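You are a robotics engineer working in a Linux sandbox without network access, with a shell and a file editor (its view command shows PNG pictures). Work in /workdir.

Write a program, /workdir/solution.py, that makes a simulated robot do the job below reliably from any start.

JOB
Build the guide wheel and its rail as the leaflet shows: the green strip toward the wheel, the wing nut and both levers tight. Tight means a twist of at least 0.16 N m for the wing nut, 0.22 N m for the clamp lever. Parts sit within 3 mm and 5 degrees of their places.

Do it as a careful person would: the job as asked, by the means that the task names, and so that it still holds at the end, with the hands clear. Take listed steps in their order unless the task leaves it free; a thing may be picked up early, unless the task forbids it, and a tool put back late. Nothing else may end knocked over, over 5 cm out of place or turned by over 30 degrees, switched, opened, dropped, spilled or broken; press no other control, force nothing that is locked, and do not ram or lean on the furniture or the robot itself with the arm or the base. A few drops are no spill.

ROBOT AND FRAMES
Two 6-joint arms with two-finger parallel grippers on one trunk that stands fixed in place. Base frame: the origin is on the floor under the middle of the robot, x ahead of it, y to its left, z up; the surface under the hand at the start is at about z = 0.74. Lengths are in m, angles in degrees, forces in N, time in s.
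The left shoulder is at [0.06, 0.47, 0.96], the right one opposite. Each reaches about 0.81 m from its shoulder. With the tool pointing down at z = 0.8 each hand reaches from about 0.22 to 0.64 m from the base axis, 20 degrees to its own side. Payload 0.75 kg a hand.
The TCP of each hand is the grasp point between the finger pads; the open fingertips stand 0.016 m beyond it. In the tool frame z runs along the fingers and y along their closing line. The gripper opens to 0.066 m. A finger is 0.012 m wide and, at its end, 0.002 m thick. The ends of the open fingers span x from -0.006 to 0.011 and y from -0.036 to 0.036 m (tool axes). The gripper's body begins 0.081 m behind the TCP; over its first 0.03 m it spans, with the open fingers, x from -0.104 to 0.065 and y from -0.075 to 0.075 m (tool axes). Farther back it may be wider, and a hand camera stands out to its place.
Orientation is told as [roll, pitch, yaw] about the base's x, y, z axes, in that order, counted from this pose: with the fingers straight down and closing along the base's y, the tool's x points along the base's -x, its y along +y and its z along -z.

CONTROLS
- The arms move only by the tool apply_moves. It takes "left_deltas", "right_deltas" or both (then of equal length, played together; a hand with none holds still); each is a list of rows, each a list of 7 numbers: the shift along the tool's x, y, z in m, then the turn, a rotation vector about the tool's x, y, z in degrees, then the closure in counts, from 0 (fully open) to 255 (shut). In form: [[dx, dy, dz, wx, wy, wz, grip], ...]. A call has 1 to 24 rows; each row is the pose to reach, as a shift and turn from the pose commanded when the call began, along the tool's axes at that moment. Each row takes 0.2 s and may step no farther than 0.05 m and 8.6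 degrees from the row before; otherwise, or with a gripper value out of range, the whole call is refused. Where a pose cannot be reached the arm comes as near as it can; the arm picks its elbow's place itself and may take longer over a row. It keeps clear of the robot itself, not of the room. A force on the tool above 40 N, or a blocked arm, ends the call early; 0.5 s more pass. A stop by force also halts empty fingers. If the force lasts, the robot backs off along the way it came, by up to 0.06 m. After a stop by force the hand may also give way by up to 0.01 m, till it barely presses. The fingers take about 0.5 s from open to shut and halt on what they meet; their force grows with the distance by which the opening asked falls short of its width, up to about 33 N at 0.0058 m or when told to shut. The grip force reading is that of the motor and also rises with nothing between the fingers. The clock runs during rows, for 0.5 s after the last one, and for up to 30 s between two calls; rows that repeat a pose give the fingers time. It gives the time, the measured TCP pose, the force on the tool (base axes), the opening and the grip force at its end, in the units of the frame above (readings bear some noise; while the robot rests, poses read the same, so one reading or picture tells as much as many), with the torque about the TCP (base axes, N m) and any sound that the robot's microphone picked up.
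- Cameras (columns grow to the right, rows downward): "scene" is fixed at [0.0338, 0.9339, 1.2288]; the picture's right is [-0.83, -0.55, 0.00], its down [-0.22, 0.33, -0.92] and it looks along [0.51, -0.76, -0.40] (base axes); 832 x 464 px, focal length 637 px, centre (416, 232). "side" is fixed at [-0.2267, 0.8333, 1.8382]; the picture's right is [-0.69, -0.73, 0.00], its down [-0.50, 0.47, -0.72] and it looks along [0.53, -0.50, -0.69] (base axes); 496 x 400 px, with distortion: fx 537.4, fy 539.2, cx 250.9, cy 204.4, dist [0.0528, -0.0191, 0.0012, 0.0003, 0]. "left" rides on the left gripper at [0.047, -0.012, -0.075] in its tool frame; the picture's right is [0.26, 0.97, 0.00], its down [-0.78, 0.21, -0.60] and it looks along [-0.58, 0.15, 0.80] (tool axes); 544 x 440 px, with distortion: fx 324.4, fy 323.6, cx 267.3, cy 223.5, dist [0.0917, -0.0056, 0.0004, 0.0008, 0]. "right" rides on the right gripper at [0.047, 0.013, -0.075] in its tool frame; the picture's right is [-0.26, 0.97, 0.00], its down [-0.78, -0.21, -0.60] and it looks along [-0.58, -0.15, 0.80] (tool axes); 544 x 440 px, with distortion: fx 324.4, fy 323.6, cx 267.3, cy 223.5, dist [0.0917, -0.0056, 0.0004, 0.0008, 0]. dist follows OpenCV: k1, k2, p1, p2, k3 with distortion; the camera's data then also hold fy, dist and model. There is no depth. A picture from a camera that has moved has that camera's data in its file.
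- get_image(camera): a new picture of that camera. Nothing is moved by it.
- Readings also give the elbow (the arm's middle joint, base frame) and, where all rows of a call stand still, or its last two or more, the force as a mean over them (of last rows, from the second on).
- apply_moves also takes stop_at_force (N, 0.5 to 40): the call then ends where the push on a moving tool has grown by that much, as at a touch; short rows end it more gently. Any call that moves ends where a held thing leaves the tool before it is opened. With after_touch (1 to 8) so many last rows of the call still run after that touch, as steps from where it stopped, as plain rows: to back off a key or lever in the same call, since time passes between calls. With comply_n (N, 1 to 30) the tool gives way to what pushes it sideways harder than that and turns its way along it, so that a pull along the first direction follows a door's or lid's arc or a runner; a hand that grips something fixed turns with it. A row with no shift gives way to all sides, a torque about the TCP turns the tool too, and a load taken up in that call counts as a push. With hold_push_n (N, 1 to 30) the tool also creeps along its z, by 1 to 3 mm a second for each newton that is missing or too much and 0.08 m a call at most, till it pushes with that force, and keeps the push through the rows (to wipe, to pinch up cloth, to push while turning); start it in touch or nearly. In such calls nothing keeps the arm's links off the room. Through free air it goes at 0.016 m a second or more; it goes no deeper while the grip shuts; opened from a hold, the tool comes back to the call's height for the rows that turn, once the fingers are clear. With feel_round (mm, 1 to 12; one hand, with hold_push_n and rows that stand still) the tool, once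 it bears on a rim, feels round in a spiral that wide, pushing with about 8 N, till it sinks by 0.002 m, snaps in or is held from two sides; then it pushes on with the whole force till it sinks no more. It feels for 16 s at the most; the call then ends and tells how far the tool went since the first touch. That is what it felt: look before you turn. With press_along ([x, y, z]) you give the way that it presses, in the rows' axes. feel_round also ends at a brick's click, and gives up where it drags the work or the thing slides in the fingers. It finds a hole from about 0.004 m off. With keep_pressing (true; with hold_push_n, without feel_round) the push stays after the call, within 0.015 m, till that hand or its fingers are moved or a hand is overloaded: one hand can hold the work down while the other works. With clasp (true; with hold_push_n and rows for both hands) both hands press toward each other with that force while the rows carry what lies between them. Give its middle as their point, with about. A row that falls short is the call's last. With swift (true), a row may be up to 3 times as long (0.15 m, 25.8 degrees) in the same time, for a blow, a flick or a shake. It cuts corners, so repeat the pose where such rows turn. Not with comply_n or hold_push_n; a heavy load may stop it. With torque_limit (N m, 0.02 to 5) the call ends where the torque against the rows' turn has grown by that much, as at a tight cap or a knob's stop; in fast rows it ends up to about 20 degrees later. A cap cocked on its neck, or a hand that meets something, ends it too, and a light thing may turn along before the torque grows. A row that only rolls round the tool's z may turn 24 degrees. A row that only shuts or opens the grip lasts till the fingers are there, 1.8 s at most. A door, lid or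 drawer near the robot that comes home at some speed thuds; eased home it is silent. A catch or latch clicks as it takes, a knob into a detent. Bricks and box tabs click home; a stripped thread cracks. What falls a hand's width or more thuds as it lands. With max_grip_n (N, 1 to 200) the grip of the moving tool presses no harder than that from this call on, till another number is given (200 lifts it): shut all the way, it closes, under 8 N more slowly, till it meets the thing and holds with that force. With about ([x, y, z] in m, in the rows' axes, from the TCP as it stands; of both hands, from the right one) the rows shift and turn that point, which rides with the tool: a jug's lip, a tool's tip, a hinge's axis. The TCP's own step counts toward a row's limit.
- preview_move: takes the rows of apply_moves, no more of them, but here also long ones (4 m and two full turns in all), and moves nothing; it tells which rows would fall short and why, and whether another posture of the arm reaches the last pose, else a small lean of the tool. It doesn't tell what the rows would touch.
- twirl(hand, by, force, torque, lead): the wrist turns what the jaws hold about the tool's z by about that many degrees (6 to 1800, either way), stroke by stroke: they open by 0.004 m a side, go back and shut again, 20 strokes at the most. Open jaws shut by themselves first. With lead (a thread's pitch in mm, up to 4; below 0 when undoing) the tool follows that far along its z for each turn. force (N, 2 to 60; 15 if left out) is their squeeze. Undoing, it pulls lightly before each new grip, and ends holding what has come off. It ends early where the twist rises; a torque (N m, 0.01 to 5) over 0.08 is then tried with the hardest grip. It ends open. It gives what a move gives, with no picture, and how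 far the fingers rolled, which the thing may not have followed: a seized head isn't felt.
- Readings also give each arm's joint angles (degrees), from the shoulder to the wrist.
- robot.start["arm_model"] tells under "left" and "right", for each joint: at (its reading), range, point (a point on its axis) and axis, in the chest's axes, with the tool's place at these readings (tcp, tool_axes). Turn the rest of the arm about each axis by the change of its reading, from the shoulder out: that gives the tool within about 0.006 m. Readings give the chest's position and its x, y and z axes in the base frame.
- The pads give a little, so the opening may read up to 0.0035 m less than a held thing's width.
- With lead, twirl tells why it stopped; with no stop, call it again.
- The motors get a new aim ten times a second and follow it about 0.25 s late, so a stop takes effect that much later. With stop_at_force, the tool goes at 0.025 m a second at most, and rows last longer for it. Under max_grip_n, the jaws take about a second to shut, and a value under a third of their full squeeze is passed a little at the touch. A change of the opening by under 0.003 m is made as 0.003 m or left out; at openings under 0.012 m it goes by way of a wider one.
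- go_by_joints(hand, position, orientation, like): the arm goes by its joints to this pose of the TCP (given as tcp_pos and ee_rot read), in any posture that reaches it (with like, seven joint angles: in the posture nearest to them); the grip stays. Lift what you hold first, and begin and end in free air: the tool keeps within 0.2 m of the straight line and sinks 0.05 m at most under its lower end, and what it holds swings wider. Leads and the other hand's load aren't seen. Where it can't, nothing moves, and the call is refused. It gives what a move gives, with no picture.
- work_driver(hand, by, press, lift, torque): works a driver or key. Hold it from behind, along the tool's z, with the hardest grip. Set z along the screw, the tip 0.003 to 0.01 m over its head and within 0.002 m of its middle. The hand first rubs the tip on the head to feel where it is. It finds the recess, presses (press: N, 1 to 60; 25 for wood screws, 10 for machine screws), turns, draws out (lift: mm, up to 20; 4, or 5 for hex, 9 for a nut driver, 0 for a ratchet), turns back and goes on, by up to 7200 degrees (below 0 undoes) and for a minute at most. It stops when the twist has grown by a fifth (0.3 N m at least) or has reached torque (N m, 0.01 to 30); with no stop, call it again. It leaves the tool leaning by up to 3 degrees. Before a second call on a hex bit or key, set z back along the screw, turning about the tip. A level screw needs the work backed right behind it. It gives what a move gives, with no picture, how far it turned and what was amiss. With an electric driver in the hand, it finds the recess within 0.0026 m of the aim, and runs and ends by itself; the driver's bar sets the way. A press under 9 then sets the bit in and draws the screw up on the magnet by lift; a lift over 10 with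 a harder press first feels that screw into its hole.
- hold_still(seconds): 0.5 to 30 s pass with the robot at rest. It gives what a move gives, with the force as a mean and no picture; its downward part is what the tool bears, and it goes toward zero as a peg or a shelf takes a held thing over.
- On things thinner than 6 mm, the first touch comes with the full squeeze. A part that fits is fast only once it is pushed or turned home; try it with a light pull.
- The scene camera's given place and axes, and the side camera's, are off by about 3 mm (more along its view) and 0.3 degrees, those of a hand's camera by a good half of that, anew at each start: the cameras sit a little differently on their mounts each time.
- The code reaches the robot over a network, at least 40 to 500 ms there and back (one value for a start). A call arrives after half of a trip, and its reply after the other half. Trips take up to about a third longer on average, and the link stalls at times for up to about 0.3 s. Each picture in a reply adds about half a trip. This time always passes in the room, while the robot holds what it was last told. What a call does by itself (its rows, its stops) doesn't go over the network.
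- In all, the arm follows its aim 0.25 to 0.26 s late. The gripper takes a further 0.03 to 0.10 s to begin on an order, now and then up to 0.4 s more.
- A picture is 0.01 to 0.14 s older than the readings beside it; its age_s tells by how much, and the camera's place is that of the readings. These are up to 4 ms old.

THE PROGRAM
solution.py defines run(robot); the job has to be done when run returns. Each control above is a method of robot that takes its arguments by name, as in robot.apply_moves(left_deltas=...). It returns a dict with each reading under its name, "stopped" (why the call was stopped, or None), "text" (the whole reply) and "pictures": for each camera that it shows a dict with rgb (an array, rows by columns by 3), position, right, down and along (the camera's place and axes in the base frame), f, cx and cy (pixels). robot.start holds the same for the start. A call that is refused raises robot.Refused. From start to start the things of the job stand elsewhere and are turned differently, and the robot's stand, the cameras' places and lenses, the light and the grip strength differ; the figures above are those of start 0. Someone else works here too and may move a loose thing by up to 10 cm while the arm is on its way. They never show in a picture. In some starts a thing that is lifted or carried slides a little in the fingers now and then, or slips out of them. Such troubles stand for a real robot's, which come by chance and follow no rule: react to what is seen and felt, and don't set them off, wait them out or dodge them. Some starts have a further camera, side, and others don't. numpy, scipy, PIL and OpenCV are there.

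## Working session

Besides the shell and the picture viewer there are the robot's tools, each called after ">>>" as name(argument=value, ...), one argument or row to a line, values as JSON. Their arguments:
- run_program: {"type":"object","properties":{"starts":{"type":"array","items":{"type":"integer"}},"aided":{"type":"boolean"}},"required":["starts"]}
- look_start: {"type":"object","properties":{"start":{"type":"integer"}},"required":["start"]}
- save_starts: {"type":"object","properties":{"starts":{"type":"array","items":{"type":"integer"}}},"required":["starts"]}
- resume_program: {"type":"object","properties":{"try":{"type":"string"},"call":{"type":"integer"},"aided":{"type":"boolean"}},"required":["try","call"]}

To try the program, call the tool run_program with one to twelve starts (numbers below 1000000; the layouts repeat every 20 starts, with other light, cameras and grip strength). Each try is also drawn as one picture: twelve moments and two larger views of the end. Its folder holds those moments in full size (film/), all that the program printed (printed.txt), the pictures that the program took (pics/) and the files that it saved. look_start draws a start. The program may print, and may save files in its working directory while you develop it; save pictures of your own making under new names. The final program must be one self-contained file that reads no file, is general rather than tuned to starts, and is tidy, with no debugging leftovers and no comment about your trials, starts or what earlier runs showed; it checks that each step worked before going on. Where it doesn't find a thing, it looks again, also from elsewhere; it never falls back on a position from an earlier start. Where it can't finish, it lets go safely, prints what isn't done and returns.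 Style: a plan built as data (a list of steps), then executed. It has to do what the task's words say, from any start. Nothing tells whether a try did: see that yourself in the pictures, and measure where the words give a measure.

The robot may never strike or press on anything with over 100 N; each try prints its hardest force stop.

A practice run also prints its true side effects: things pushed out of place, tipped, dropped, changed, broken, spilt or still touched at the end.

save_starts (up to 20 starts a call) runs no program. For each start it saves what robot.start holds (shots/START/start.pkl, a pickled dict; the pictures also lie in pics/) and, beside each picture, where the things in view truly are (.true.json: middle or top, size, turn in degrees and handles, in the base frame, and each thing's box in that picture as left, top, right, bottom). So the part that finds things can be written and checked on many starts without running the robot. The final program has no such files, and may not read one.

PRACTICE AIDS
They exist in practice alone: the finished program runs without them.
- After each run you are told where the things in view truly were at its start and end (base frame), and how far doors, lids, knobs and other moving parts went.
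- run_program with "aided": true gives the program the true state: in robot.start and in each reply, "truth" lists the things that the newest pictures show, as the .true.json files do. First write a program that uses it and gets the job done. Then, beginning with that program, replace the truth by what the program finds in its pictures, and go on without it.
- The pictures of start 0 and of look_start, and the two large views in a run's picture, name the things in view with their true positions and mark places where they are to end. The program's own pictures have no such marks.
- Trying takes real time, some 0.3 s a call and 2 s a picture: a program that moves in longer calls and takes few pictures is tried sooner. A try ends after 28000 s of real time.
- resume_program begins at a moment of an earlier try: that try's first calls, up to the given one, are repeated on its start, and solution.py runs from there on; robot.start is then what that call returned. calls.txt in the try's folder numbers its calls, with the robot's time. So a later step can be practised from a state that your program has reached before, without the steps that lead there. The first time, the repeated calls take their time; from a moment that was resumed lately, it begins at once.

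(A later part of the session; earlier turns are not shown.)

>>> run_program(
  starts=[41,43,44,45,46,48,49,52,53,56,58,59],
)

```text
start 41: the program ran to its end; ended at 2316 s after 1927 calls; force stops 10, the hardest at 40 N; side effects: none; picture: runs/047_start41/film.png
truly, at the start (base frame, m): bronze bush middle [0.505, -0.484, 0.747], turned 120.0 degrees; wheel disc middle [0.492, 0.289, 0.765], turned -103.0 degrees; wheel tyre middle [0.765, 0.254, 0.758], turned 116.0 degrees; wheel hub middle [0.553, 0.521, 0.759], turned 110.0 degrees; ball bearing middle [0.412, -0.514, 0.748], turned 119.0 degrees; black spacer middle [0.64, 0.201, 0.746], turned -174.0 degrees; guide rail middle [0.408, -0.152, 0.748], turned 104.0 degrees; post sleeve middle [0.543, -0.222, 0.761], turned 30.0 degrees; post sleeve middle [0.663, -0.497, 0.761], turned -7.0 degrees; wing nut middle [0.36, 0.237, 0.752], turned 108.0 degrees; clamp lever middle [0.723, -0.207, 0.752], turned 92.0 degrees; clamp lever middle [0.681, -0.385, 0.752], turned -28.0 degrees
truly, at the end (base frame, m): wheel disc middle [0.53, -0.01, 0.803], turned 138.0 degrees; wheel tyre middle [0.531, -0.01, 0.799], turned 57.0 degrees; wheel hub middle [0.531, -0.011, 0.816], turned 31.0 degrees; ball bearing middle [0.53, -0.01, 0.836], turned -94.0 degrees; black spacer middle [0.53, -0.01, 0.85], turned 165.0 degrees; guide rail middle [0.63, -0.01, 0.8], turned -90.0 degrees; post sleeve middle [0.636, 0.105, 0.771], turned 18.0 degrees; post sleeve middle [0.635, -0.125, 0.771], turned 24.0 degrees; wing nut middle [0.53, -0.01, 0.869], turned -10.0 degrees; clamp lever middle [0.623, -0.105, 0.829], turned 120.0 degrees; clamp lever middle [0.652, 0.12, 0.829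], turned 42.0 degrees
start the right lever: the lever has slid too far in the fingers
done

start 43: the program ran to its end; ended at 537 s after 500 calls; force stops 0; side effects: none; picture: runs/047_start43/film.png
truly, at the start (base frame, m): bronze bush middle [0.425, -0.431, 0.747], turned -119.0 degrees; wheel disc middle [0.386, 0.396, 0.765], turned -142.0 degrees; wheel tyre middle [0.515, 0.2, 0.758], turned -84.0 degrees; wheel hub middle [0.37, 0.136, 0.759], turned 86.0 degrees; ball bearing middle [0.61, -0.485, 0.748], turned -104.0 degrees; black spacer middle [0.723, 0.283, 0.746], turned -68.0 degrees; guide rail middle [0.397, -0.136, 0.748], turned -92.0 degrees; post sleeve middle [0.34, 0.009, 0.761], turned 96.0 degrees; post sleeve middle [0.335, -0.314, 0.761], turned -66.0 degrees; wing nut middle [0.594, 0.45, 0.752], turned 103.0 degrees; clamp lever middle [0.521, -0.258, 0.752], turned -166.0 degrees; clamp lever middle [0.51, -0.392, 0.752], turned -60.0 degrees
truly, at the end (base frame, m): bronze bush middle [0.425, -0.431, 0.747], turned -119.0 degrees; wheel disc middle [0.386, 0.396, 0.765], turned -142.0 degrees; wheel tyre middle [0.515, 0.2, 0.758], turned -84.0 degrees; wheel hub middle [0.37, 0.136, 0.759], turned 86.0 degrees; ball bearing middle [0.61, -0.485, 0.748], turned -104.0 degrees; black spacer middle [0.723, 0.283, 0.746], turned -68.0 degrees; guide rail middle [0.397, -0.136, 0.748], turned -92.0 degrees; post sleeve middle [0.34, 0.009, 0.761], turned 96.0 degrees; post sleeve middle [0.335, -0.314, 0.761], turned -66.0 degrees; wing nut middle [0.594, 0.45, 0.752], turned 103.0 degrees; clamp lever middle [0.521, -0.258, 0.752], turned -166.0 degrees; clamp lever middle [0.51, -0.392,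 0.752], turned -60.0 degrees
calibrate the arms on the base plate: the left hand has not seen enough of the base plate
calibrate the arms on the base plate: the left hand has not seen enough of the base plate
calibrate the arms on the base plate: the left hand has not seen enough of the base plate
calibrate the arms on the base plate: the left hand has not seen enough of the base plate
calibrate the arms on the base plate: the left hand has not seen enough of the base plate
calibrate the arms on the base plate: the left hand has not seen enough of the base plate
NOT DONE from 0 calibrate the arms on the base plate

start 44: the program ran to its end; ended at 1740 s after 1291 calls; force stops 3, the hardest at 40 N; side effects: none; picture: runs/047_start44/film.png
truly, at the start (base frame, m): bronze bush middle [0.663, -0.509, 0.747], turned 120.0 degrees; wheel disc middle [0.365, 0.197, 0.765], turned 33.0 degrees; wheel tyre middle [0.558, 0.136, 0.758], turned -104.0 degrees; wheel hub middle [0.718, 0.281, 0.759], turned 83.0 degrees; ball bearing middle [0.315, -0.367, 0.748], turned 113.0 degrees; black spacer middle [0.256, 0.368, 0.746], turned 164.0 degrees; guide rail middle [0.473, -0.304, 0.748], turned 0.0 degrees; post sleeve middle [0.511, -0.523, 0.761], turned 166.0 degrees; post sleeve middle [0.363, -0.452, 0.761], turned 105.0 degrees; wing nut middle [0.316, 0.443, 0.752], turned -51.0 degrees; clamp lever middle [0.39, -0.563, 0.752], turned -15.0 degrees; clamp lever middle [0.478, -0.378, 0.752], turned -11.0 degrees; leaflet middle [0.773, -0.167, 0.873], turned -83.0 degrees
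truly, at the end (base frame, m): bronze bush middle [0.43, -0.11, 0.771], turned -143.0 degrees; wheel disc middle [0.43, -0.11, 0.803], turned 134.0 degrees; wheel tyre middle [0.43, -0.109, 0.799], turned -82.0 degrees; wheel hub middle [0.43, -0.11, 0.816], turned 44.0 degrees; ball bearing middle [0.43, -0.11, 0.836], turned -122.0 degrees; black spacer middle [0.43, -0.11, 0.85], turned -98.0 degrees; guide rail middle [0.531, -0.109, 0.8], turned -90.0 degrees; post sleeve middle [0.536, 0.005, 0.771], turned 136.0 degrees; post sleeve middle [0.536, -0.224, 0.771], turned 56.0 degrees; wing nut middle [0.43, -0.11, 0.869], turned 149.0 degrees; clamp lever middle [0.535, 0.028, 0.829], turned 91.0 degrees; clamp lever middle [0.513, -0.231, 0.829], turned -165.0 degrees
done

start 45: the program ran to its end; ended at 2637 s after 1929 calls; force stops 0; side effects: none; picture: runs/047_start45/film.png
truly, at the start (base frame, m): bronze bush middle [0.519, -0.39, 0.747], turned -105.0 degrees; wheel disc middle [0.414, 0.239, 0.765], turned -85.0 degrees; wheel tyre middle [0.642, 0.237, 0.758], turned -97.0 degrees; wheel hub middle [0.671, 0.408, 0.759], turned -42.0 degrees; ball bearing middle [0.504, -0.472, 0.748], turned 16.0 degrees; black spacer middle [0.559, 0.399, 0.746], turned -85.0 degrees; guide rail middle [0.5, -0.218, 0.748], turned -169.0 degrees; post sleeve middle [0.699, -0.131, 0.761], turned -153.0 degrees; post sleeve middle [0.441, -0.304, 0.761], turned 91.0 degrees; wing nut middle [0.52, 0.522, 0.752], turned 171.0 degrees; clamp lever middle [0.726, -0.434, 0.752], turned -112.0 degrees; clamp lever middle [0.396, -0.47, 0.752], turned -66.0 degrees
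truly, at the end (base frame, m): bronze bush middle [0.48, -0.01, 0.771], turned -144.0 degrees; wheel disc middle [0.48, -0.01, 0.803], turned 175.0 degrees; wheel tyre middle [0.48, -0.01, 0.799], turned -139.0 degrees; wheel hub middle [0.48, -0.01, 0.816], turned -92.0 degrees; ball bearing middle [0.48, -0.01, 0.836], turned 28.0 degrees; black spacer middle [0.48, -0.01, 0.85], turned -154.0 degrees; guide rail middle [0.5, -0.218, 0.748], turned -169.0 degrees; post sleeve middle [0.699, -0.131, 0.761], turned -153.0 degrees; post sleeve middle [0.585, 0.105, 0.771], turned 121.0 degrees; wing nut middle [0.48, -0.01, 0.869], turned 153.0 degrees; clamp lever middle [0.726, -0.434, 0.752], turned -112.0 degrees; clamp lever middle [0.396, -0.47, 0.752], turned -66.0 degrees
put a sleeve on the right stud: no sleeve is found
put a sleeve on the right stud: no sleeve is found
put a sleeve on the right stud: no sleeve is found
put a sleeve on the right stud: no sleeve is found
put a sleeve on the right stud: no sleeve is found
put a sleeve on the right stud: no sleeve is found
NOT DONE from 13 put a sleeve on the right stud

start 46: the program ran to its end; ended at 1957 s after 1578 calls; force stops 2, the hardest at 40 N; side effects: none; picture: runs/047_start46/film.png
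truly, at the start (base frame, m): bronze bush middle [0.538, -0.392, 0.747], turned -93.0 degrees; wheel disc middle [0.343, 0.253, 0.765], turned -130.0 degrees; wheel tyre middle [0.548, 0.269, 0.758], turned -176.0 degrees; wheel hub middle [0.673, 0.432, 0.759], turned -154.0 degrees; ball bearing middle [0.367, -0.364, 0.748], turned -95.0 degrees; black spacer middle [0.391, 0.467, 0.746], turned 11.0 degrees; guide rail middle [0.487, -0.24, 0.748], turned -2.0 degrees; post sleeve middle [0.658, -0.442, 0.761], turned -178.0 degrees; post sleeve middle [0.463, -0.376, 0.761], turned -100.0 degrees; wing nut middle [0.489, 0.461, 0.752], turned 56.0 degrees; clamp lever middle [0.331, -0.134, 0.752], turned 89.0 degrees; clamp lever middle [0.612, -0.079, 0.752], turned -42.0 degrees
truly, at the end (base frame, m): bronze bush middle [0.43, -0.01, 0.771], turned 15.0 degrees; wheel disc middle [0.43, -0.01, 0.803], turned 145.0 degrees; wheel tyre middle [0.429, -0.01, 0.799], turned -154.0 degrees; wheel hub middle [0.43, -0.01, 0.816], turned 155.0 degrees; ball bearing middle [0.43, -0.01, 0.836], turned 35.0 degrees; black spacer middle [0.43, -0.01, 0.85], turned -109.0 degrees; guide rail middle [0.531, -0.009, 0.8], turned -90.0 degrees; post sleeve middle [0.535, 0.105, 0.771], turned -128.0 degrees; post sleeve middle [0.534, -0.125, 0.771], turned -31.0 degrees; wing nut middle [0.43, -0.01, 0.869], turned -35.0 degrees; clamp lever middle [0.557, 0.099, 0.829], turned -15.0 degrees; clamp lever middle [0.512, -0.121, 0.829], turned 171.0 degrees
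put the bush on the axle: stopped in row 9 (right hand): the held thing left the tool; the commanded pose is now the measured one
start the wing nut on the axle: the nut is not where it was
done

start 48: the program ran to its end; ended at 1870 s after 1545 calls; force stops 0; side effects: none; picture: runs/047_start48/film.png
truly, at the start (base frame, m): bronze bush middle [0.371, -0.316, 0.747], turned 131.0 degrees; wheel disc middle [0.514, 0.172, 0.765], turned -91.0 degrees; wheel tyre middle [0.701, 0.26, 0.758], turned 41.0 degrees; wheel hub middle [0.532, 0.4, 0.759], turned -24.0 degrees; ball bearing middle [0.367, -0.404, 0.748], turned 31.0 degrees; black spacer middle [0.41, 0.005, 0.746], turned -166.0 degrees; guide rail middle [0.565, -0.344, 0.748], turned -6.0 degrees; post sleeve middle [0.406, -0.542, 0.761], turned -64.0 degrees; post sleeve middle [0.621, -0.437, 0.761], turned -30.0 degrees; wing nut middle [0.416, 0.311, 0.752], turned 1.0 degrees; clamp lever middle [0.691, -0.261, 0.752], turned 113.0 degrees; clamp lever middle [0.598, -0.573, 0.752], turned 94.0 degrees
truly, at the end (base frame, m): bronze bush middle [0.371, -0.316, 0.747], turned 131.0 degrees; wheel disc middle [0.514, 0.172, 0.765], turned -91.0 degrees; wheel tyre middle [0.701, 0.26, 0.758], turned 41.0 degrees; wheel hub middle [0.532, 0.4, 0.759], turned -24.0 degrees; ball bearing middle [0.367, -0.404, 0.748], turned 31.0 degrees; black spacer middle [0.41, 0.005, 0.746], turned -166.0 degrees; guide rail middle [0.565, -0.344, 0.748], turned -6.0 degrees; post sleeve middle [0.406, -0.542, 0.761], turned -64.0 degrees; post sleeve middle [0.621, -0.437, 0.761], turned -30.0 degrees; wing nut middle [0.416, 0.311, 0.752], turned 1.0 degrees; clamp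 lever middle [0.691, -0.261, 0.752], turned 113.0 degrees; clamp lever middle [0.598, -0.573, 0.752], turned 94.0 degrees
put the bush on the axle: no bush is found
put the bush on the axle: no bush is found
put the bush on the axle: no bush is found
put the bush on the axle: no bush is found
put the bush on the axle: no bush is found
put the bush on the axle: no bush is found
NOT DONE from 2 put the bush on the axle

start 49: the program ran to its end; ended at 2054 s after 1672 calls; force stops 2, the hardest at 40 N; side effects: none; picture: runs/047_start49/film.png
truly, at the start (base frame, m): bronze bush middle [0.386, -0.363, 0.747], turned -75.0 degrees; wheel disc middle [0.334, 0.302, 0.765], turned 146.0 degrees; wheel tyre middle [0.632, 0.203, 0.758], turned 98.0 degrees; wheel hub middle [0.558, 0.407, 0.759], turned 177.0 degrees; ball bearing middle [0.57, -0.487, 0.748], turned 46.0 degrees; black spacer middle [0.375, 0.466, 0.746], turned -76.0 degrees; guide rail middle [0.452, -0.2, 0.748], turned -9.0 degrees; post sleeve middle [0.642, -0.155, 0.761], turned -46.0 degrees; post sleeve middle [0.35, -0.292, 0.761], turned -67.0 degrees; wing nut middle [0.306, 0.449, 0.752], turned 0.0 degrees; clamp lever middle [0.312, -0.098, 0.752], turned 34.0 degrees; clamp lever middle [0.371, -0.473, 0.752], turned -44.0 degrees
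truly, at the end (base frame, m): bronze bush middle [0.43, -0.01, 0.771], turned 55.0 degrees; wheel disc middle [0.43, -0.01, 0.803], turned 55.0 degrees; wheel tyre middle [0.43, -0.01, 0.799], turned 64.0 degrees; wheel hub middle [0.43, -0.01, 0.816], turned 142.0 degrees; ball bearing middle [0.43, -0.01, 0.836], turned 124.0 degrees; black spacer middle [0.43, -0.01, 0.85], turned 141.0 degrees; guide rail middle [0.531, -0.01, 0.8], turned -90.0 degrees; post sleeve middle [0.535, 0.104, 0.771], turned -56.0 degrees; post sleeve middle [0.535, -0.125, 0.771], turned 14.0 degrees; wing nut middle [0.43, -0.01, 0.869], turned 117.0 degrees; clamp lever middle [0.557, 0.098, 0.829], turned -17.0 degrees; clamp lever middle [0.557, -0.131, 0.829], turned -14.0 degrees
put the bearing on the axle: the bearing is not where it was
start the right lever: the lever is not seen on its post
done

start 52: the program ran to its end; ended at 2347 s after 1582 calls; force stops 3, the hardest at 40 N; side effects: none; picture: runs/047_start52/film.png
truly, at the start (base frame, m): bronze bush middle [0.311, -0.014, 0.747], turned -96.0 degrees; wheel disc middle [0.32, 0.31, 0.765], turned -90.0 degrees; wheel tyre middle [0.561, 0.269, 0.758], turned -114.0 degrees; wheel hub middle [0.338, 0.487, 0.759], turned 11.0 degrees; ball bearing middle [0.39, -0.378, 0.748], turned -111.0 degrees; black spacer middle [0.453, 0.369, 0.746], turned 114.0 degrees; guide rail middle [0.455, -0.156, 0.748], turned 0.0 degrees; post sleeve middle [0.616, -0.093, 0.761], turned 95.0 degrees; post sleeve middle [0.663, -0.376, 0.761], turned 21.0 degrees; wing nut middle [0.591, 0.403, 0.752], turned 110.0 degrees; clamp lever middle [0.461, -0.251, 0.752], turned 130.0 degrees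; clamp lever middle [0.344, -0.264, 0.752], turned -92.0 degrees
truly, at the end (base frame, m): bronze bush middle [0.43, 0.04, 0.771], turned -39.0 degrees; wheel disc middle [0.43, 0.04, 0.803], turned -19.0 degrees; wheel tyre middle [0.43, 0.04, 0.799], turned -134.0 degrees; wheel hub middle [0.43, 0.04, 0.816], turned 52.0 degrees; ball bearing middle [0.43, 0.04, 0.836], turned 161.0 degrees; black spacer middle [0.43, 0.04, 0.85], turned 123.0 degrees; guide rail middle [0.531, 0.041, 0.8], turned -90.0 degrees; post sleeve middle [0.535, -0.075, 0.771], turned 106.0 degrees; post sleeve middle [0.535, 0.155, 0.771], turned 74.0 degrees; wing nut middle [0.43, 0.04, 0.869], turned 130.0 degrees; clamp lever middle [0.557, 0.15, 0.829], turned -14.0 degrees; clamp lever middle [0.516, -0.061, 0.829], turned 145.0 degrees
put the tyre on the axle: the tyre does not sit on its seat
put the bearing on the axle: stopped in row 23 (right hand): the held thing left the tool; the commanded pose is now the measured one
done

start 53: the program ran to its end; ended at 1259 s after 800 calls; force stops 0; side effects: none; picture: runs/047_start53/film.png
truly, at the start (base frame, m): bronze bush middle [0.313, -0.375, 0.747], turned 117.0 degrees; wheel disc middle [0.324, 0.256, 0.765], turned 44.0 degrees; wheel tyre middle [0.526, 0.229, 0.758], turned 26.0 degrees; wheel hub middle [0.618, 0.476, 0.759], turned -140.0 degrees; ball bearing middle [0.434, -0.354, 0.748], turned 39.0 degrees; black spacer middle [0.371, 0.487, 0.746], turned 62.0 degrees; guide rail middle [0.421, -0.23, 0.748], turned -10.0 degrees; post sleeve middle [0.302, -0.479, 0.761], turned 57.0 degrees; post sleeve middle [0.518, -0.368, 0.761], turned -37.0 degrees; wing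 nut middle [0.732, 0.277, 0.752], turned 132.0 degrees; clamp lever middle [0.629, -0.264, 0.752], turned -77.0 degrees; clamp lever middle [0.364, -0.128, 0.752], turned -46.0 degrees
truly, at the end (base frame, m): bronze bush middle [0.43, -0.01, 0.771], turned -102.0 degrees; wheel disc middle [0.43, -0.01, 0.803], turned 112.0 degrees; wheel tyre middle [0.431, -0.011, 0.799], turned 53.0 degrees; wheel hub middle [0.431, -0.011, 0.816], turned -179.0 degrees; ball bearing middle [0.43, -0.01, 0.836], turned 121.0 degrees; black spacer middle [0.43, -0.01, 0.85], turned 91.0 degrees; guide rail middle [0.421, -0.23, 0.748], turned -10.0 degrees; post sleeve middle [0.302, -0.479, 0.761], turned 57.0 degrees; post sleeve middle [0.518, -0.368, 0.761], turned -37.0 degrees; wing nut middle [0.43, -0.01, 0.869], turned 100.0 degrees; clamp lever middle [0.629, -0.264, 0.752], turned -77.0 degrees; clamp lever middle [0.364, -0.128, 0.752], turned -46.0 degrees
make way for the rail: the lever is not where it was
make way for the rail: the lever is not where it was
make way for the rail: the lever is not where it was
make way for the rail: the lever is not where it was
make way for the rail: the lever is not where it was
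make way for the rail: the lever is not where it was
NOT DONE from 11 make way for the rail

start 56: the program ran to its end; ended at 2178 s after 1682 calls; force stops 7, the hardest at 47 N; side effects: none; picture: runs/047_start56/film.png
truly, at the start (base frame, m): bronze bush middle [0.362, -0.051, 0.747], turned -101.0 degrees; wheel disc middle [0.368, 0.131, 0.765], turned 31.0 degrees; wheel tyre middle [0.56, 0.182, 0.758], turned 91.0 degrees; wheel hub middle [0.665, 0.362, 0.759], turned 121.0 degrees; ball bearing middle [0.343, -0.412, 0.748], turned 55.0 degrees; black spacer middle [0.564, 0.43, 0.746], turned 164.0 degrees; guide rail middle [0.562, -0.275, 0.748], turned 179.0 degrees; post sleeve middle [0.334, -0.512, 0.761], turned -92.0 degrees; post sleeve middle [0.41, -0.395, 0.761], turned 86.0 degrees; wing nut middle [0.416, 0.282, 0.752], turned -88.0 degrees; clamp lever middle [0.459, -0.553, 0.752], turned -90.0 degrees; clamp lever middle [0.641, -0.423, 0.752], turned 14.0 degrees
truly, at the end (base frame, m): bronze bush middle [0.48, -0.06, 0.771], turned -85.0 degrees; wheel disc middle [0.48, -0.06, 0.803], turned 133.0 degrees; wheel tyre middle [0.481, -0.06, 0.799], turned 77.0 degrees; wheel hub middle [0.48, -0.06, 0.816], turned 105.0 degrees; ball bearing middle [0.48, -0.06, 0.836], turned -4.0 degrees; black spacer middle [0.48, -0.06, 0.85], turned 152.0 degrees; guide rail middle [0.581, -0.059, 0.8], turned -90.0 degrees; post sleeve middle [0.585, -0.175, 0.771], turned -165.0 degrees; post sleeve middle [0.586, 0.055, 0.771], turned 115.0 degrees; wing nut middle [0.48, -0.06, 0.869], turned -20.0 degrees; clamp lever middle [0.6, 0.073, 0.829], turned 51.0 degrees; clamp lever middle [0.565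, -0.164, 0.829], turned 151.0 degrees
put the tyre on the axle: the tyre is not where it was
put a sleeve on the right stud: stopped in row 6 (right hand): the held thing left the tool; the commanded pose is now the measured one
done

start 58: the program ran to its end; ended at 2176 s after 1834 calls; force stops 6, the hardest at 40 N; side effects: none; picture: runs/047_start58/film.png
truly, at the start (base frame, m): bronze bush middle [0.538, -0.263, 0.747], turned -148.0 degrees; wheel disc middle [0.44, 0.321, 0.765], turned -83.0 degrees; wheel tyre middle [0.625, 0.254, 0.758], turned -28.0 degrees; wheel hub middle [0.634, 0.414, 0.759], turned -75.0 degrees; ball bearing middle [0.343, -0.144, 0.748], turned 99.0 degrees; black spacer middle [0.579, 0.517, 0.746], turned 156.0 degrees; guide rail middle [0.606, -0.341, 0.748], turned 177.0 degrees; post sleeve middle [0.352, -0.076, 0.761], turned 110.0 degrees; post sleeve middle [0.694, -0.225, 0.761], turned -9.0 degrees; wing nut middle [0.423, 0.455, 0.752], turned -74.0 degrees; clamp lever middle [0.63, -0.09, 0.757], turned 162.0 degrees; clamp lever middle [0.379, -0.265, 0.752], turned 98.0 degrees
truly, at the end (base frame, m): bronze bush middle [0.48, -0.009, 0.771], turned -85.0 degrees; wheel disc middle [0.48, -0.01, 0.803], turned 155.0 degrees; wheel tyre middle [0.48, -0.011, 0.799], turned -79.0 degrees; wheel hub middle [0.48, -0.011, 0.816], turned -115.0 degrees; ball bearing middle [0.48, -0.01, 0.836], turned 118.0 degrees; black spacer middle [0.48, -0.01, 0.85], turned 84.0 degrees; guide rail middle [0.581, -0.009, 0.8], turned -90.0 degrees; post sleeve middle [0.585, 0.105, 0.771], turned 138.0 degrees; post sleeve middle [0.586, -0.125, 0.771], turned 1.0 degrees;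 wing nut middle [0.48, -0.01, 0.869], turned -40.0 degrees; clamp lever middle [0.608, 0.104, 0.829], turned -3.0 degrees; clamp lever middle [0.569, -0.109, 0.829], turned 136.0 degrees
make way for the rail: the fingers do not get round the lever
make way for the rail: the right arm cannot reach a pose
make way for the rail: the lever cannot be laid aside
make way for the rail: the fingers do not hold the lever as they should
done

start 59: the program ran to its end; ended at 2042 s after 1654 calls; force stops 6, the hardest at 40 N; side effects: none; picture: runs/047_start59/film.png
truly, at the start (base frame, m): bronze bush middle [0.364, -0.505, 0.747], turned 17.0 degrees; wheel disc middle [0.476, 0.223, 0.765], turned -80.0 degrees; wheel tyre middle [0.649, 0.167, 0.758], turned -89.0 degrees; wheel hub middle [0.731, 0.308, 0.759], turned 82.0 degrees; ball bearing middle [0.395, -0.341, 0.748], turned 61.0 degrees; black spacer middle [0.444, -0.044, 0.746], turned -99.0 degrees; guide rail middle [0.559, -0.251, 0.748], turned 4.0 degrees; post sleeve middle [0.524, -0.344, 0.761], turned -4.0 degrees; post sleeve middle [0.517, -0.428, 0.761], turned -64.0 degrees; wing nut middle [0.451, 0.349, 0.752], turned 3.0 degrees; clamp lever middle [0.626, -0.338, 0.752], turned 97.0 degrees; clamp lever middle [0.777, -0.326, 0.752], turned -76.0 degrees
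truly, at the end (base frame, m): bronze bush middle [0.53, -0.06, 0.771], turned -32.0 degrees; wheel disc middle [0.53, -0.06, 0.803], turned 1.0 degrees; wheel tyre middle [0.531, -0.06, 0.799], turned -78.0 degrees; wheel hub middle [0.531, -0.061, 0.816], turned 63.0 degrees; ball bearing middle [0.53, -0.06, 0.836], turned 33.0 degrees; black spacer middle [0.53, -0.06, 0.85], turned -109.0 degrees; guide rail middle [0.631, -0.061, 0.8], turned -90.0 degrees; post sleeve middle [0.635, 0.055, 0.771], turned -12.0 degrees; post sleeve middle [0.635, -0.175, 0.771], turned -74.0 degrees; wing nut middle [0.53, -0.06, 0.869], turned 129.0 degrees; clamp lever middle [0.654, 0.068, 0.829], turned 34.0 degrees; clamp lever middle [0.62, -0.158, 0.829], turned 131.0 degrees
put the spacer on the axle: the spacer is not where it was
done
```

```bash
cd /workdir; cat src/d_calibration.py src/i_survey.py
```

```text
from c_vision import *  # DEV


# ---------------------------------------------------------------- calibration on the base plate

BENCH = 0.74
# The plate's frame stands on the bench under the axle, with x toward the studs.
PLATE = [Prism(rectangle(-34.5, 134.3, -149.4, 149.4), 0, 10, {"rim crease": RED}, bevel=1.5)]


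class FingerEdges:
    """The edges of both open fingers, in the tool's frame."""

    def edges(self, eye, spacing):
        found = []
        for side in (1, -1):
            a, b, inner, c, outer = (FINGER + [0, JAW / 2, 0]) * [1, side, 1]
            for start, end, count in ((a, b, 6), (b, inner, 20), ((c + outer) / 2, c, 12)):
                points = start + np.outer((np.arange(count) + 0.5) / count, end - start)
                found.append(np.c_[points, np.tile([*side * unit(end - start), *DARK], (count, 1))])
        return np.vstack(found)


def overhead(shot, xs, ys, z):
    """The picture laid on a level plane: colours, and what is in view, by x and y."""
    grid = np.stack([*np.meshgrid(xs, ys, indexing="ij"), np.full((len(xs), len(ys)), z)], -1)
    return shot.colours(shot.project(grid))


def bench_coloured(colour):
    red, green, blue = np.moveaxis(colour, -1, 0)
    return (red < 0.86 * green) & (blue > 0.82 * green) & (blue < 1.2 * green)


def pale_patch(shot, inside, around, near=None):
    """Merit and rough pose of a pale rectangle with bench round it; both are given as x0, x1, y0, y1 in mm."""
    xs, ys = np.arange(0.1, 1.1, 0.004), np.arange(-0.6, 0.6, 0.004)
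    colour, seen = overhead(shot, xs, ys, BENCH + 10 * MM)
    pale = (colour[..., 0] > 0.87 * colour[..., 1]) & (colour[..., 2] > 0.7 * colour[..., 1]) & (colour.sum(-1) > 200)
    evidence = ((1.0 * pale - bench_coloured(colour)) * seen).astype(np.float32)
    cells = np.stack([*np.mgrid[-66:67, -66:67], np.zeros((133, 133))], -1) * 4
    best = (-np.inf, np.eye(4))
    for yaw in np.arange(-30, 31, 3) * DEG:
        x, y, _ = np.moveaxis(cells @ rz(yaw), -1, 0)
        core, whole = [(x > x0) & (x < x1) & (y > y0) & (y < y1) for x0, x1, y0, y1 in (inside, around)]
        weights = (core / core.sum() - (whole & ~core) / (whole & ~core).sum()) / 2
        merit = cv2.filter2D(evidence, -1, weights.astype(np.float32), borderType=cv2.BORDER_CONSTANT)
        if near is not None:
            merit *= np.hypot(xs[:, None] - near[0], ys - near[1]) < near[2]
        i, j = np.unravel_index(merit.argmax(), merit.shape)
        if merit[i, j] > best[0]:
            best = merit[i, j], pose([xs[i], ys[j], BENCH], rz(yaw))
    return best


def plate_guess(shot, near=None):
    return pale_patch(shot, (-35, 135, -150, 150), (-59, 159, -174, 174), near)


def leaflet_guess(shot, plate):
    """Merit and pose of the middle of the leaflet's lower edge."""
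    return pale_patch(shot, (0, 20, -210, 210), (-24, 20, -250, 250), (*put(plate, [0.27, 0, 0])[:2], 0.18))


class Calibration:
    """Estimates the errors of both arms and the plate's pose together, from all sightings."""

    def __init__(self, arms, plate):
        self.arms, self.first_guess = arms, plate
        size = len(UNKNOWN)
        self.slots = {side: slice(i * size, (i + 1) * size) for i, side in enumerate(HANDS)}
        self.prior = np.r_[UNKNOWN, UNKNOWN, 10 * DEG, 0.05, 0.05, 0.01]
        self.values = np.zeros(len(self.prior))
        self.covariance = np.diag(self.prior ** 2)
        self.sightings = []

    @property
    def plate(self):
        return twisted(self.first_guess, np.r_[0, 0, self.values[-4:]])

    def view(self, arm, q):
        """The camera's pose, the thing that it is checked on, and how their mismatch varies with the unknowns."""
        J = np.zeros((6, len(self.values)))
        if q is None:
            J[:, self.slots[arm.side]][:, 10:] = carried(-arm.mount[:3, 3])
            return arm.mount, np.eye(4), J, spread(0.05, 0.15)
        camera, by_errors, by_joints = arm.camera_at(q)
        across = carried(self.plate[:3, 3] - camera[:3, 3])
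        J[:, self.slots[arm.side]], J[2:, -4:] = across @ by_errors, -np.eye(4)
        scatter = by_joints @ by_joints.T * (0.03 * DEG) ** 2 + spread(0.03, 0.1)
        return camera, self.plate, J, across @ scatter @ across.T

    def doubt(self, arm, q):
        """Covariance of the plate's pose as the camera would see it."""
        _, _, J, scatter = self.view(arm, q)
        return J @ self.covariance @ J.T + scatter

    def add(self, arm, q, camera, fit):
        """Takes in a sighting of the plate at joint readings q, or of the fingers if q is None."""
        noise = np.linalg.inv(fit.information + np.linalg.inv(spread(20, 100)))
        self.sightings.append((arm, q, inv(camera) @ fit.pose, noise))
        for turn in range(5):
            H, b = np.diag(self.prior ** -2), -self.values / self.prior ** 2
            for arm, q, relative, noise in self.sightings:
                camera, thing, J, scatter = self.view(arm, q)
                miss, weight = twist_to(thing, camera @ relative), np.linalg.inv(noise + scatter)
                if turn > 1:
                    weight /= 1 + miss @ weight @ miss / 20
                H, b = H + J.T @ weight @ J, b - J.T @ weight @ miss
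            self.covariance = np.linalg.inv(H)
            self.values = self.values + self.covariance @ b
            for side, slot in self.slots.items():
                self.arms[side].errors = self.values[slot]

    def check_fingers(self, arm, picture):
        shot = Shot(picture, arm.mount)
        fit = Fit(shot, [FingerEdges()], np.eye(4), self.doubt(arm, None), 12)
        if fit.score > 0.5:
            self.add(arm, None, shot.camera, fit)
        return fit

    def check_plate(self, arm, shot, others=()):
        doubt = self.doubt(arm, arm.q)
        fit = Fit(shot, PLATE, self.plate, doubt, np.clip(1500 * np.sqrt(np.trace(doubt[3:, 3:])), 3, 16), others)
        if fit.score < 0.7:
            again = Fit(shot, PLATE, self.plate, doubt, 12, others, plate_guess(shot, (*self.plate[:2, 3], 0.1))[1])
            fit = again if again.support > fit.support else fit
        if fit.score > 0.65 and fit.count > 40:
            self.add(arm, arm.q.copy(), shot.camera, fit)
        return fit
from h_cell import *  # DEV


# ---------------------------------------------------------------- finding the parts

SIGHT_LINE = unit([-0.36, 0, 0.93])
HIGH = BENCH + 0.195
# Views of the plate: distance, and the hand's lean, turn and roll.
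PLATE_VIEWS = [(0.38, 10, 0, 0), (0.34, 25, 55, 0), (0.34, 25, -55, 0), (0.33, 30, 0, 70), (0.33, 30, 0, -70),
               (0.34, 40, 0, 0), (0.3, 35, 30, -30), (0.3, 35, -30, 30)]
PATCHES = [(-0.2, 0.06), (-0.2, 0.22), (-0.2, 0.38), (-0.2, 0.52), (-0.06, 0.46), (-0.06, 0.3), (-0.06, 0.13),
           (0.12, 0.08), (0.12, 0.23), (0.12, 0.38), (0.12, 0.53)]
CELL = 3 * MM

# Bounds on red over green, blue over green and green, each taken relative to the bench.
COLOURS = {"orange": [(2.05, 0, 0), (9, 0.75, 9)], "red": [(2.05, 0.8, 0), (99, 1.5, 9)],
           "bronze": [(1.15, 0, 0), (2.05, 0.68, 9)], "blue": [(0, 1.17, 0), (1.6, 9, 9)],
           "green": [(0, 0, 0), (0.93, 0.9, 9)], "pale": [(1.2, 0.82, 0.95), (1.7, 1.14, 9)],
           "grey": [(1.14, 0.82, 0), (1.7, 1.14, 9)], "black": [(1.14, 0.82, 0), (1.7, 1.14, 0.85)]}
# How the parts look from above as they usually lie: the colours of their prisms, the height (mm) to look at, their turns.
Look = namedtuple("Look", "colours height turns", defaults=[[0]])
WHOLE = slice(None)
LOOKS = {"tyre": Look({"orange": WHOLE}, 32), "disc": Look({"pale": WHOLE}, 4),
         "rail": Look({"pale": slice(1), "green": slice(1, 2)}, 16, range(0, 360, 3)), "hub": Look({"pale": WHOLE}, 26),
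         "lever": Look({"blue": WHOLE}, 18, range(0, 360, 10)), "nut": Look({"red": WHOLE}, 16, range(0, 180, 15)),
         "bush": Look({"bronze": WHOLE}, 14), "sleeve": Look({"pale": WHOLE}, 42), "bearing": Look({"grey": WHOLE}, 16),
         "spacer": Look({"black": WHOLE}, 11)}
PLAIN, LIKELY = 0.4, 0.24


def tumbled(thing, rest):
    """How a part looks that lies in an unusual way."""
    colours = {"grey" if colour == "pale" else colour: prisms for colour, prisms in LOOKS[thing.kind].colours.items()}
    turns = range(0, 180 if thing.kind in REVERSIBLE else 360, 10)
    return Look(colours, put(thing.resting(rest), thing.centre)[2] / MM, turns)


def unsure(T, turn, shift):
    """Covariance of a loose part's pose; one that stands upright does not tilt."""
    return spread(turn if tilt_of(T) > 0.5 else [0.3, 0.3, turn], shift)


def chart(shots, grid, colours, known):
    """How far pictures agree on one of the colours at level points, where known solids do not account for it."""
    total, weights = np.zeros(grid.shape[:2], np.float32), np.full(grid.shape[:2], 1e-3, np.float32)
    coarse = cv2.resize(grid, (grid.shape[1] // 3, grid.shape[0] // 3))
    for shot in shots:
        taken = shot.hidden.copy()
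        for shape, T in known:
            for prism in shape:
                cv2.fillConvexPoly(taken, cv2.convexHull(shot.project(put(T, prism.hull)).round().astype(np.int32)), 1)
        taken = cv2.dilate(taken, np.ones((5, 5), np.uint8))
        pixels = cv2.resize(shot.project(coarse).astype(np.float32), grid.shape[1::-1])
        colour, seen = shot.colours(pixels)
        bench = colour[seen][::16][bench_coloured(colour[seen][::16])]
        if len(bench) > 20:
            red, green, blue = cv2.split(colour / np.median(bench, 0) + 1e-3)
            traits = cv2.merge([red / green, blue / green, green])
            shown = np.any([cv2.inRange(traits, *np.array(COLOURS[name], float)) for name in colours], 0)
            free = cv2.remap(taken, pixels, None, cv2.INTER_NEAREST, borderValue=1) == 0
            weight = unit(shot.camera[:3, 3] - grid[free])[:, 2] ** 6
            total[free] += weight * shown[free]
            weights[free] += weight
    return total / weights


def stencil(shape, T):
    """Weights that compare the inside of a shape's outline, seen from above, with a band round it."""
    size = int(max(np.abs(put(T, prism.hull)[:, :2]).max() for prism in shape) / CELL) + 5
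    points = np.mgrid[-size:size + 1, -size:size + 1, -1:0].reshape(3, -1).T * CELL
    inside = np.any([prism.hides(put(inv(T), points), put(inv(T), 10 * UP)) for prism in shape], 0)
    inside = inside.reshape(2 * size + 1, -1).astype(np.float32)
    band = cv2.dilate(inside, cv2.getStructuringElement(cv2.MORPH_ELLIPSE, (7, 7))) - inside
    return inside / inside.sum() - band / band.sum()


class Surveyor(Cell):
    """Calibrates the arms on the plate, and keeps track of the parts on the bench."""

    def face(self, arm, target, distance, lean, turn=0, roll=0, lowest=HIGH):
        """Turns the camera to a point, with the hand leaning more than asked where reach or room call for that."""
        skin, solids, options = hand_skin(arm.side, JAW), Solids(self.room.contents()), []
        for more in range(0, 61, 5):
            R = leaning(bearing(arm, target) + turn * DEG, (lean + more) * DEG) @ rz(roll * DEG)
            T = pose(target - R @ (arm.mount[:3, 3] * [1, 0, 1] + distance * SIGHT_LINE), R)
            T = raised(T, max(lowest - T[2, 3], 0))
            options.append((follow(arm, [T]) + more / 3, T))
        T = cheapest(options, lambda T: 0 if self.room.clearance(skin, T, solids, PASSING) >= PASSING else np.inf)[1]
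        if T is not None:
            self.call_up(arm, T)
        return T is not None

    def views(self, arm, targets, *view):
        return [self.look(arm) for target in targets if self.face(arm, target, *view)]

    def calibrate(self):
        for arm in self.arms.values():
            self.calibration.check_fingers(arm, self.rig.robot.start["pictures"][arm.side])
        for arm, view in itertools.product(self.arms.values(), PLATE_VIEWS):
            for shot in self.views(arm, [put(self.room.plate, [0.05, 0, 0])], *view):
                self.calibration.check_plate(arm, shot)
                self.room.plate = self.calibration.plate
        for arm in self.arms.values():
            if sum(by is arm and q is not None for by, q, _, _ in self.calibration.sightings) < 5:
                raise Trouble(f"the {arm.side} hand has not seen enough of the base plate")

    def fit(self, shot, thing, guess, doubt, search, start=None):
        others = [(FIXTURES, self.room.plate), *self.room.parts(thing)]
        return Fit(shot, thing.shape, guess, doubt, search, others, start)

    def grid(self, height, around=None, radius=np.inf):
        """Points at a height over the bench and the plate, everywhere or round a point."""
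        middle = np.zeros(2) if around is None else put(inv(self.room.plate), around)[:2]
        xs, ys = (np.arange(max(low, at - radius), min(high, at + radius), CELL) for low, high, at in zip(*BENCH_TOP, middle))
        points = np.dstack([*np.meshgrid(xs, ys, indexing="ij"), np.zeros((len(xs), len(ys)))])
        on_plate = PLATE[0].distance(points.reshape(-1, 3)).reshape(len(xs), -1, 1) <= 0
        return put(self.room.plate, points + UP * (height + PLATE[0].high * on_plate))

    def likely_poses(self, shots, thing, rest, look):
        """Merits and rough poses of the patches on the bench that are most like a part that lies in a certain way."""
        grid, merits = self.grid(look.height * MM), 0
        turned = [thing.resting(rz(turn * DEG) @ rest) for turn in look.turns]
        for colour, prisms in look.colours.items():
            evidence = chart(shots, grid, [colour], self.room.contents(thing)[0 if colour in ("pale", "grey") else 1:])
            merits += np.array([cv2.filter2D(evidence, -1, stencil(thing.shape[prisms], T), borderType=cv2.BORDER_CONSTANT)
                                for T in turned]) / len(look.colours)
        for _ in range(3):
            k, i, j = np.unravel_index(merits.argmax(), merits.shape)
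            if merits[k, i, j] > LIKELY:
                yield merits[k, i, j], pose(grid[i, j] - UP * look.height * MM, self.room.plate[:3, :3]) @ turned[k]
            merits[:, np.linalg.norm(grid - grid[i, j], axis=-1) < 0.03] = 0

    def confirm(self, shots, thing, guess):
        """How well a part's edges match the pictures that show it best, and its pose there."""
        def worth(shot):
            ray = shot.camera[:3, 3] - guess[:3, 3]
            return shot.colours(shot.project(put(guess, thing.skin))[None])[1].mean() ** 3 * ray[2] / (ray @ ray)

        fits = [self.fit(shot, thing, guess, unsure(guess, 6, [3, 3, 1]), 4) for shot in sorted(shots, key=worth)[-2:]]
        best = max(fits, key=lambda fit: fit.support)
        return sum(fit.support for fit in fits) / max(sum(fit.count for fit in fits), 12), best.pose

    def seek(self, shots, thing):
        """The pose of a part in pictures, if it is there; other ways of lying are tried unless the usual one is plain."""
        best = LIKELY, None
        for rest in RESTS[thing.kind]:
            usual = rest is RESTS[thing.kind][0]
            for merit, guess in self.likely_poses(shots, thing, rest, LOOKS[thing.kind] if usual else tumbled(thing, rest)):
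                if merit > best[0]:
                    score, T = self.confirm(shots, thing, guess)
                    self.note_find(thing, merit, score, T)  # DEV
                    best = max(best, (merit * score, T), key=lambda pair: pair[0])
            if usual and best[0] > PLAIN:
                break
        return best[1]

    def find(self, shots):
        """Looks for the missing parts in pictures, and tells whether none is missing any more."""
        for thing in [thing for thing in self.room.missing if shots]:
            if (T := self.seek(shots, thing)) is not None:
                if thing.kind in REVERSIBLE and T[:3, 2] @ (self.nearest_arm(T[:3, 3]).shoulder - T[:3, 3]) < 0:
                    T = T @ pose(2 * thing.centre, UPSIDE_DOWN)
                thing.pose = T
                self.room.gain(thing)
        return not self.room.missing

    def survey(self):
        """Finds all loose parts anew, looking a second time from elsewhere if need be."""
        self.room.lose(*self.room.loose())
        shots = []
        for offset, roll in (((0, 0), 0), ((0.06, 0.07), 30)):
            for arm in self.arms.values():
                targets = put(self.room.plate, np.c_[np.add(PATCHES, offset), np.zeros(len(PATCHES))] * [1, arm.sign, 1])
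                shots += self.views(arm, targets, 0.4, -10, 0, roll)
            if self.find(shots):
                break
        self.room.fresh = True

    def relocate(self, thing):
        """Looks for a part round where it was, and else all over the bench."""
        around = thing.middle * [1, 1, 0] + UP * BENCH
        self.room.lose(thing)
        targets = around + np.array([[-0.08, 0.05, 0], [-0.08, -0.05, 0], [0.04, 0, 0]])
        if not self.find(self.views(self.nearest_arm(around), targets, 0.36, -10)):
            self.survey()

    def glance(self, arm, point):
        """Makes sure that nothing lies round a point on the bench but what is known."""
        if not self.room.fresh:
            shots = self.views(arm, [point * [1, 1, 0] + UP * BENCH], 0.36, -10)
            strange = chart(shots, self.grid(15 * MM, point, 0.13), COLOURS, self.room.contents())
            self.note_glance(shots, strange)  # DEV
            if cv2.blur(strange, (5, 5)).max() > 0.7:
                self.survey()
                raise Trouble("something has been moved")
```

```bash
cd /workdir; cat src/m_job.py; head -c 3500 runs/047_start43/log.txt
```

```text
from l_screws import *  # DEV


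# ---------------------------------------------------------------- the job

ATTEMPTS = 6


class Fitter(ScrewFitter):
    """Does the steps of the job, and gets things back in order when one goes wrong."""

    def put_down(self, arm):
        """Lays a held part on a free spot, or else where it was taken; lets go of one that its thread holds."""
        try:
            self.lift(arm)
        except Halt:
            return self.release(arm)
        planner, arm.grasp = Planner(self.room, self.arms, arm.thing), arm.grasp._replace(hold=inv(arm.held))
        ways = [(approach(T @ arm.grasp.hold), T) for T in planner.spots(*RESTS[arm.thing.kind])]
        way = cheapest([(follow(arm, way[0], arm.load), way) for way in ways],
                       lambda way: planner.crowding(arm, way[0], arm.grasp.loose, planner.solids))[1]
        self.lay(arm, way[1] if way else arm.thing.pose)

    def free_hands(self):
        """Gets the empty hands away from the work, and puts down what is held."""
        for arm in self.arms.values():
            if arm.grasp and not arm.holding:
                self.release(arm)
            elif arm.closure and not arm.grasp:
                arm.slide(backed(arm.tool, 30 * MM), 10 * MM)
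                arm.jaws(JAW)
        holders = [arm for arm in self.arms.values() if arm.holding]
        if holders and holders[0].grasp.family == "end":
            self.take_rail_back(holders)
        elif holders:
            self.put_down(holders[0])

    def find_on_post(self, thing, place):
        """Looks for a part that was let go of at its place; it counts as fitted if it is seen on its seat."""
        if thing.kind == "rail":
            for arm in self.arms.values():
                self.park(arm)
                self.face(arm, self.room.over(arm.side, RAIL.seat), 0.2, 20, lowest=0)
                self.check_rail(thing, [arm])
        else:
            arm = self.nearest_arm(self.room.over(place.post, 0))
            tip = POSTS[place.post][2] - place.seat
            self.face(arm, self.room.over(place.post, place.seat + 20 * MM), 0.22, 20, lowest=0)
            off = self.check_post(arm, thing, place, [tip - 5 * MM] if thing.kind in THREADED else np.arange(0, tip, 5 * MM))
            if off > HOME and thing.kind not in THREADED:
                return self.room.gain(thing)
        self.room.gain(thing)
        thing.place = place

    def recover(self):
        """Frees the hands, and finds out where the part in work has got to."""
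        self.free_hands()
        thing = self.in_work
        if thing and not thing.place:
            self.room.lose(thing)
            if self.bound_for:
                with contextlib.suppress(Trouble):
                    return self.find_on_post(thing, self.bound_for)
            self.relocate(thing)
        elif self.room.missing and self.room.things:
            self.survey()

    def attempt(self, step):
        """Tries a step till it has worked, and tells whether it has."""
        for tried in range(ATTEMPTS):
            try:
                if tried:
                    self.recover()
                step.action(self, *step.places)
                return True
            except (Trouble, ValueError, cv2.error) as trouble:
                print(f"{step.title}: {trouble}")
                self.note_trouble(step, trouble)  # DEV
        return False

    def stand_clear(self):
        self.free_hands()
        for arm in self.arms.values():
            self.park(arm)


Step = namedtuple("Step", "title action places", defaults=[()])
PLAN = [
    Step("calibrate the arms on the base plate", Fitter.calibrate),
    Step("find the parts", Fitter.survey),
    Step("put the bush on the axle", Fitter.thread, WHEEL[:1]),
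    Step("make way for the wheel", Fitter.clear_way, [*WHEEL[1:], NUT]),
    *[Step(f"put the {place.kind} on the axle", Fitter.thread, [place]) for place in WHEEL[1:]],
    Step("start the wing nut on the axle", Fitter.start_thread, [NUT]),
    Step("tighten the wing nut", Fitter.turn_nut, [NUT]),
    Step("make way for the rail", Fitter.clear_way, [*SLEEVES, RAIL]),
    *[Step(f"put a sleeve on the {place.post} stud", Fitter.thread, [place]) for place in SLEEVES],
    Step("put the rail on the studs", Fitter.fit_rail, [RAIL]),
    *[Step(f"{verb} the {place.post} lever", action, [place])
      for place in LEVERS for verb, action in (("start", Fitter.start_thread), ("tighten", Fitter.turn_lever))],
    Step("take the hands away", Fitter.stand_clear),
]


def run(robot):
    fitter = Fitter(robot)
    for number, step in enumerate(PLAN):
        if not fitter.attempt(step):
            fitter.attempt(PLAN[-1])
            print("Not done:", "; ".join(step.title for step in PLAN[number:-1]))
            return
    print("The guide wheel and its rail are built.")
STEP 0 calibrate the arms on the base plate cpu 2
go travel r n1 [  5. -21.  33.  -0.  78.   5.] [ 0.3  -0.45  1.  ] |F| 9 
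go travel l n2 [-40.  31. -28.  -0.  73. -21.] [0.49 0.12 0.99] |F| 15 
go travel l n3 [-40.  31. -29.  -0.  73. -21.] [0.49 0.12 1.  ] |F| 20 
go travel l n4 [-40.  31. -52.   0.  73. -21.] [0.52 0.09 1.17] |F| 4 
go travel l n5 [-40.  31. -52.  -0.  73. -21.] [0.53 0.08 1.15] |F| 8 
go travel l n6 [-37.  51. -52.   0.  61.   0.] [0.59 0.06 0.94] |F| 5 
   plate left 0.82/131 [722.8 -82.6 739.8] -11.90
go travel l n9 [-37.  51. -53.  -0.  62.   0.] [0.59 0.06 0.97] |F| 9 
go travel l n10 [-37.  51. -59.  -0.  61.   0.] [0.6  0.05 1.01] |F| 7 
go travel l n11 [-37.  51. -58.  -0.  61.   0.] [0.6  0.05 0.98] |F| 4 
go travel l n12 [-35.  56. -58.  -4.  55.  39.] [0.63 0.06 0.95] |F| 7 
go travel l n13 [-35.  56. -59.  -4.  55.  39.] [0.63 0.06 0.97] |F| 5 
go travel l n14 [-35.  55. -65.  -4.  55.  39.] [0.64 0.05 1.02] |F| 7 
go travel l n15 [-35.  56. -65.  -4.  55.  39.] [0.64 0.05 0.99] |F| 10 
go travel l n16 [-32.  60. -64.  -8.  48.  78.] [0.67 0.06 0.95] |F| 7 
   plate left 0.31/120 [722.8 -82.6 739.8] -11.90
go travel l n19 [-37.  60. -63.  -3.  48.  26.] [0.64 0.02 0.95] |F| 21 
go travel l n20 [-41.  60. -64.  -0.  48. -27.] [ 0.61 -0.01  0.95] |F| 14 
go travel l n21 [-45.  60. -63.   4.  48. -79.] [ 0.58 -0.04  0.95] |F| 4 
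   plate left 0.30/138 [722.8 -82.6 739.8] -11.90
go travel l n24 [-45.  60. -65.   4.  49. -79.] [ 0.58 -0.04  0.98] |F| 7 
go travel l n25 [-45.  54. -64.   4.  48. -79.] [ 0.58 -0.04  1.05] |F| 29 
go travel l n26 [-45.  55. -63.   5.  48. -80.] [ 0.58 -0.04  1.02] |F| 11 
go travel l n27 [-42.  55. -56.   1.  47. -40.] [ 0.59 -0.01  0.95] |F| 5 
go travel l n28 [-42.  55. -56.   1.  47. -40.] [ 0.59 -0.01  0.98] |F| 7 
go travel l n29 [-42.  50. -56.   1.  47. -40.] [ 0.59 -0.01  1.05] |F| 17 
go travel l n30 [-42.  49. -55.   1.  47. -40.] [ 0.59 -0.01  1.02] |F| 7 
go travel l n31 [-39.  50. -47.  -2.  46.  -1.] [0.6  0.03 0.95] |F| 7 
   plate left 0.60/175 [722.8 -82.6 739.8] -11.90
go travel l n34 [-39.  50. -47.  -2.  46.  -1.] [0.6  0.03 0.98] |F| 9 
go travel l n35 [-39.  32. -47.  -2.  46.  -1.] [0.57 0.05 1.18] |F| 21 
go travel l n36 [-39.  33. -47.  -2.  46.  -1.] [0.58 0.04 1.15] |F| 6 
go travel l n37 [-31.  33. -28.  -2.  53.  -2.] [0.59 0.15 0.99] |F| 6 
go travel l n38 [-22.  14.  -7.  -2.  62.  -3.] [0.52 0.28 1.03] |F| 15 
go travel l n39 [ -5. -21.  32.  -1.  77.  -6.] [0.3  0.44 1.01] |F| 9 
go travel r n40 [ 16.  13. -11.   0.  78.   2.] [ 0.51 -0.34  1.04] |F| 12 
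go travel r n41 [ 21.  26. -28.  -0.  78.   1.] [ 0.56 -0.28  1.03] |F| 16 
go travel r n42 [ 21.  26. -28.  -0.  78.   2.] [ 0.56 -0.28  1.04] |F| 6 
go travel r n43 [ 21.  26. -56.   0.  78.   1.] [ 0.59 -0.27  1.22] |F| 7 
go travel r n44 [ 21.  26. -55.   0.  78.   1.] [ 0.6  -0.26  1.2 ] |F| 5 
go travel r n45 [ 28.  48. -55.  -0.  78.   0.] [ 0.61 -0.18  0.98] |F| 8 
   plate right 0.46/141 [722.8 -82.6 739.8] -11.90
go travel r n48 [ 31.  50. -54.  -2.  70.  39.] [ 0.62 -0.14  0.96] |F| 5 
go travel r n49 [ 35.  52. -53.  -4.  62.  78.] [ 0.62 -0.1   0.94] |F| 7 
   plate right 0.37/142 [722.8 -82.6 739.8] -11.90
go travel r n52 [ 30.  52. -53.  -1.  62.  26.] [ 0.64 -0.14  0.94] |F| 9 
go travel r n53 [ 26.  52. -53.   1.  62. -26.] [ 0.67 -0.17  0.94] |F| 4 
go travel r n54 [ 21.  52. -53.   4.  62. -78.] [ 0.68 -0.22  0.94] |F| 23 
   plate right 0.42/140 [722.8 -82.6 739.8] -11.90
go t
```

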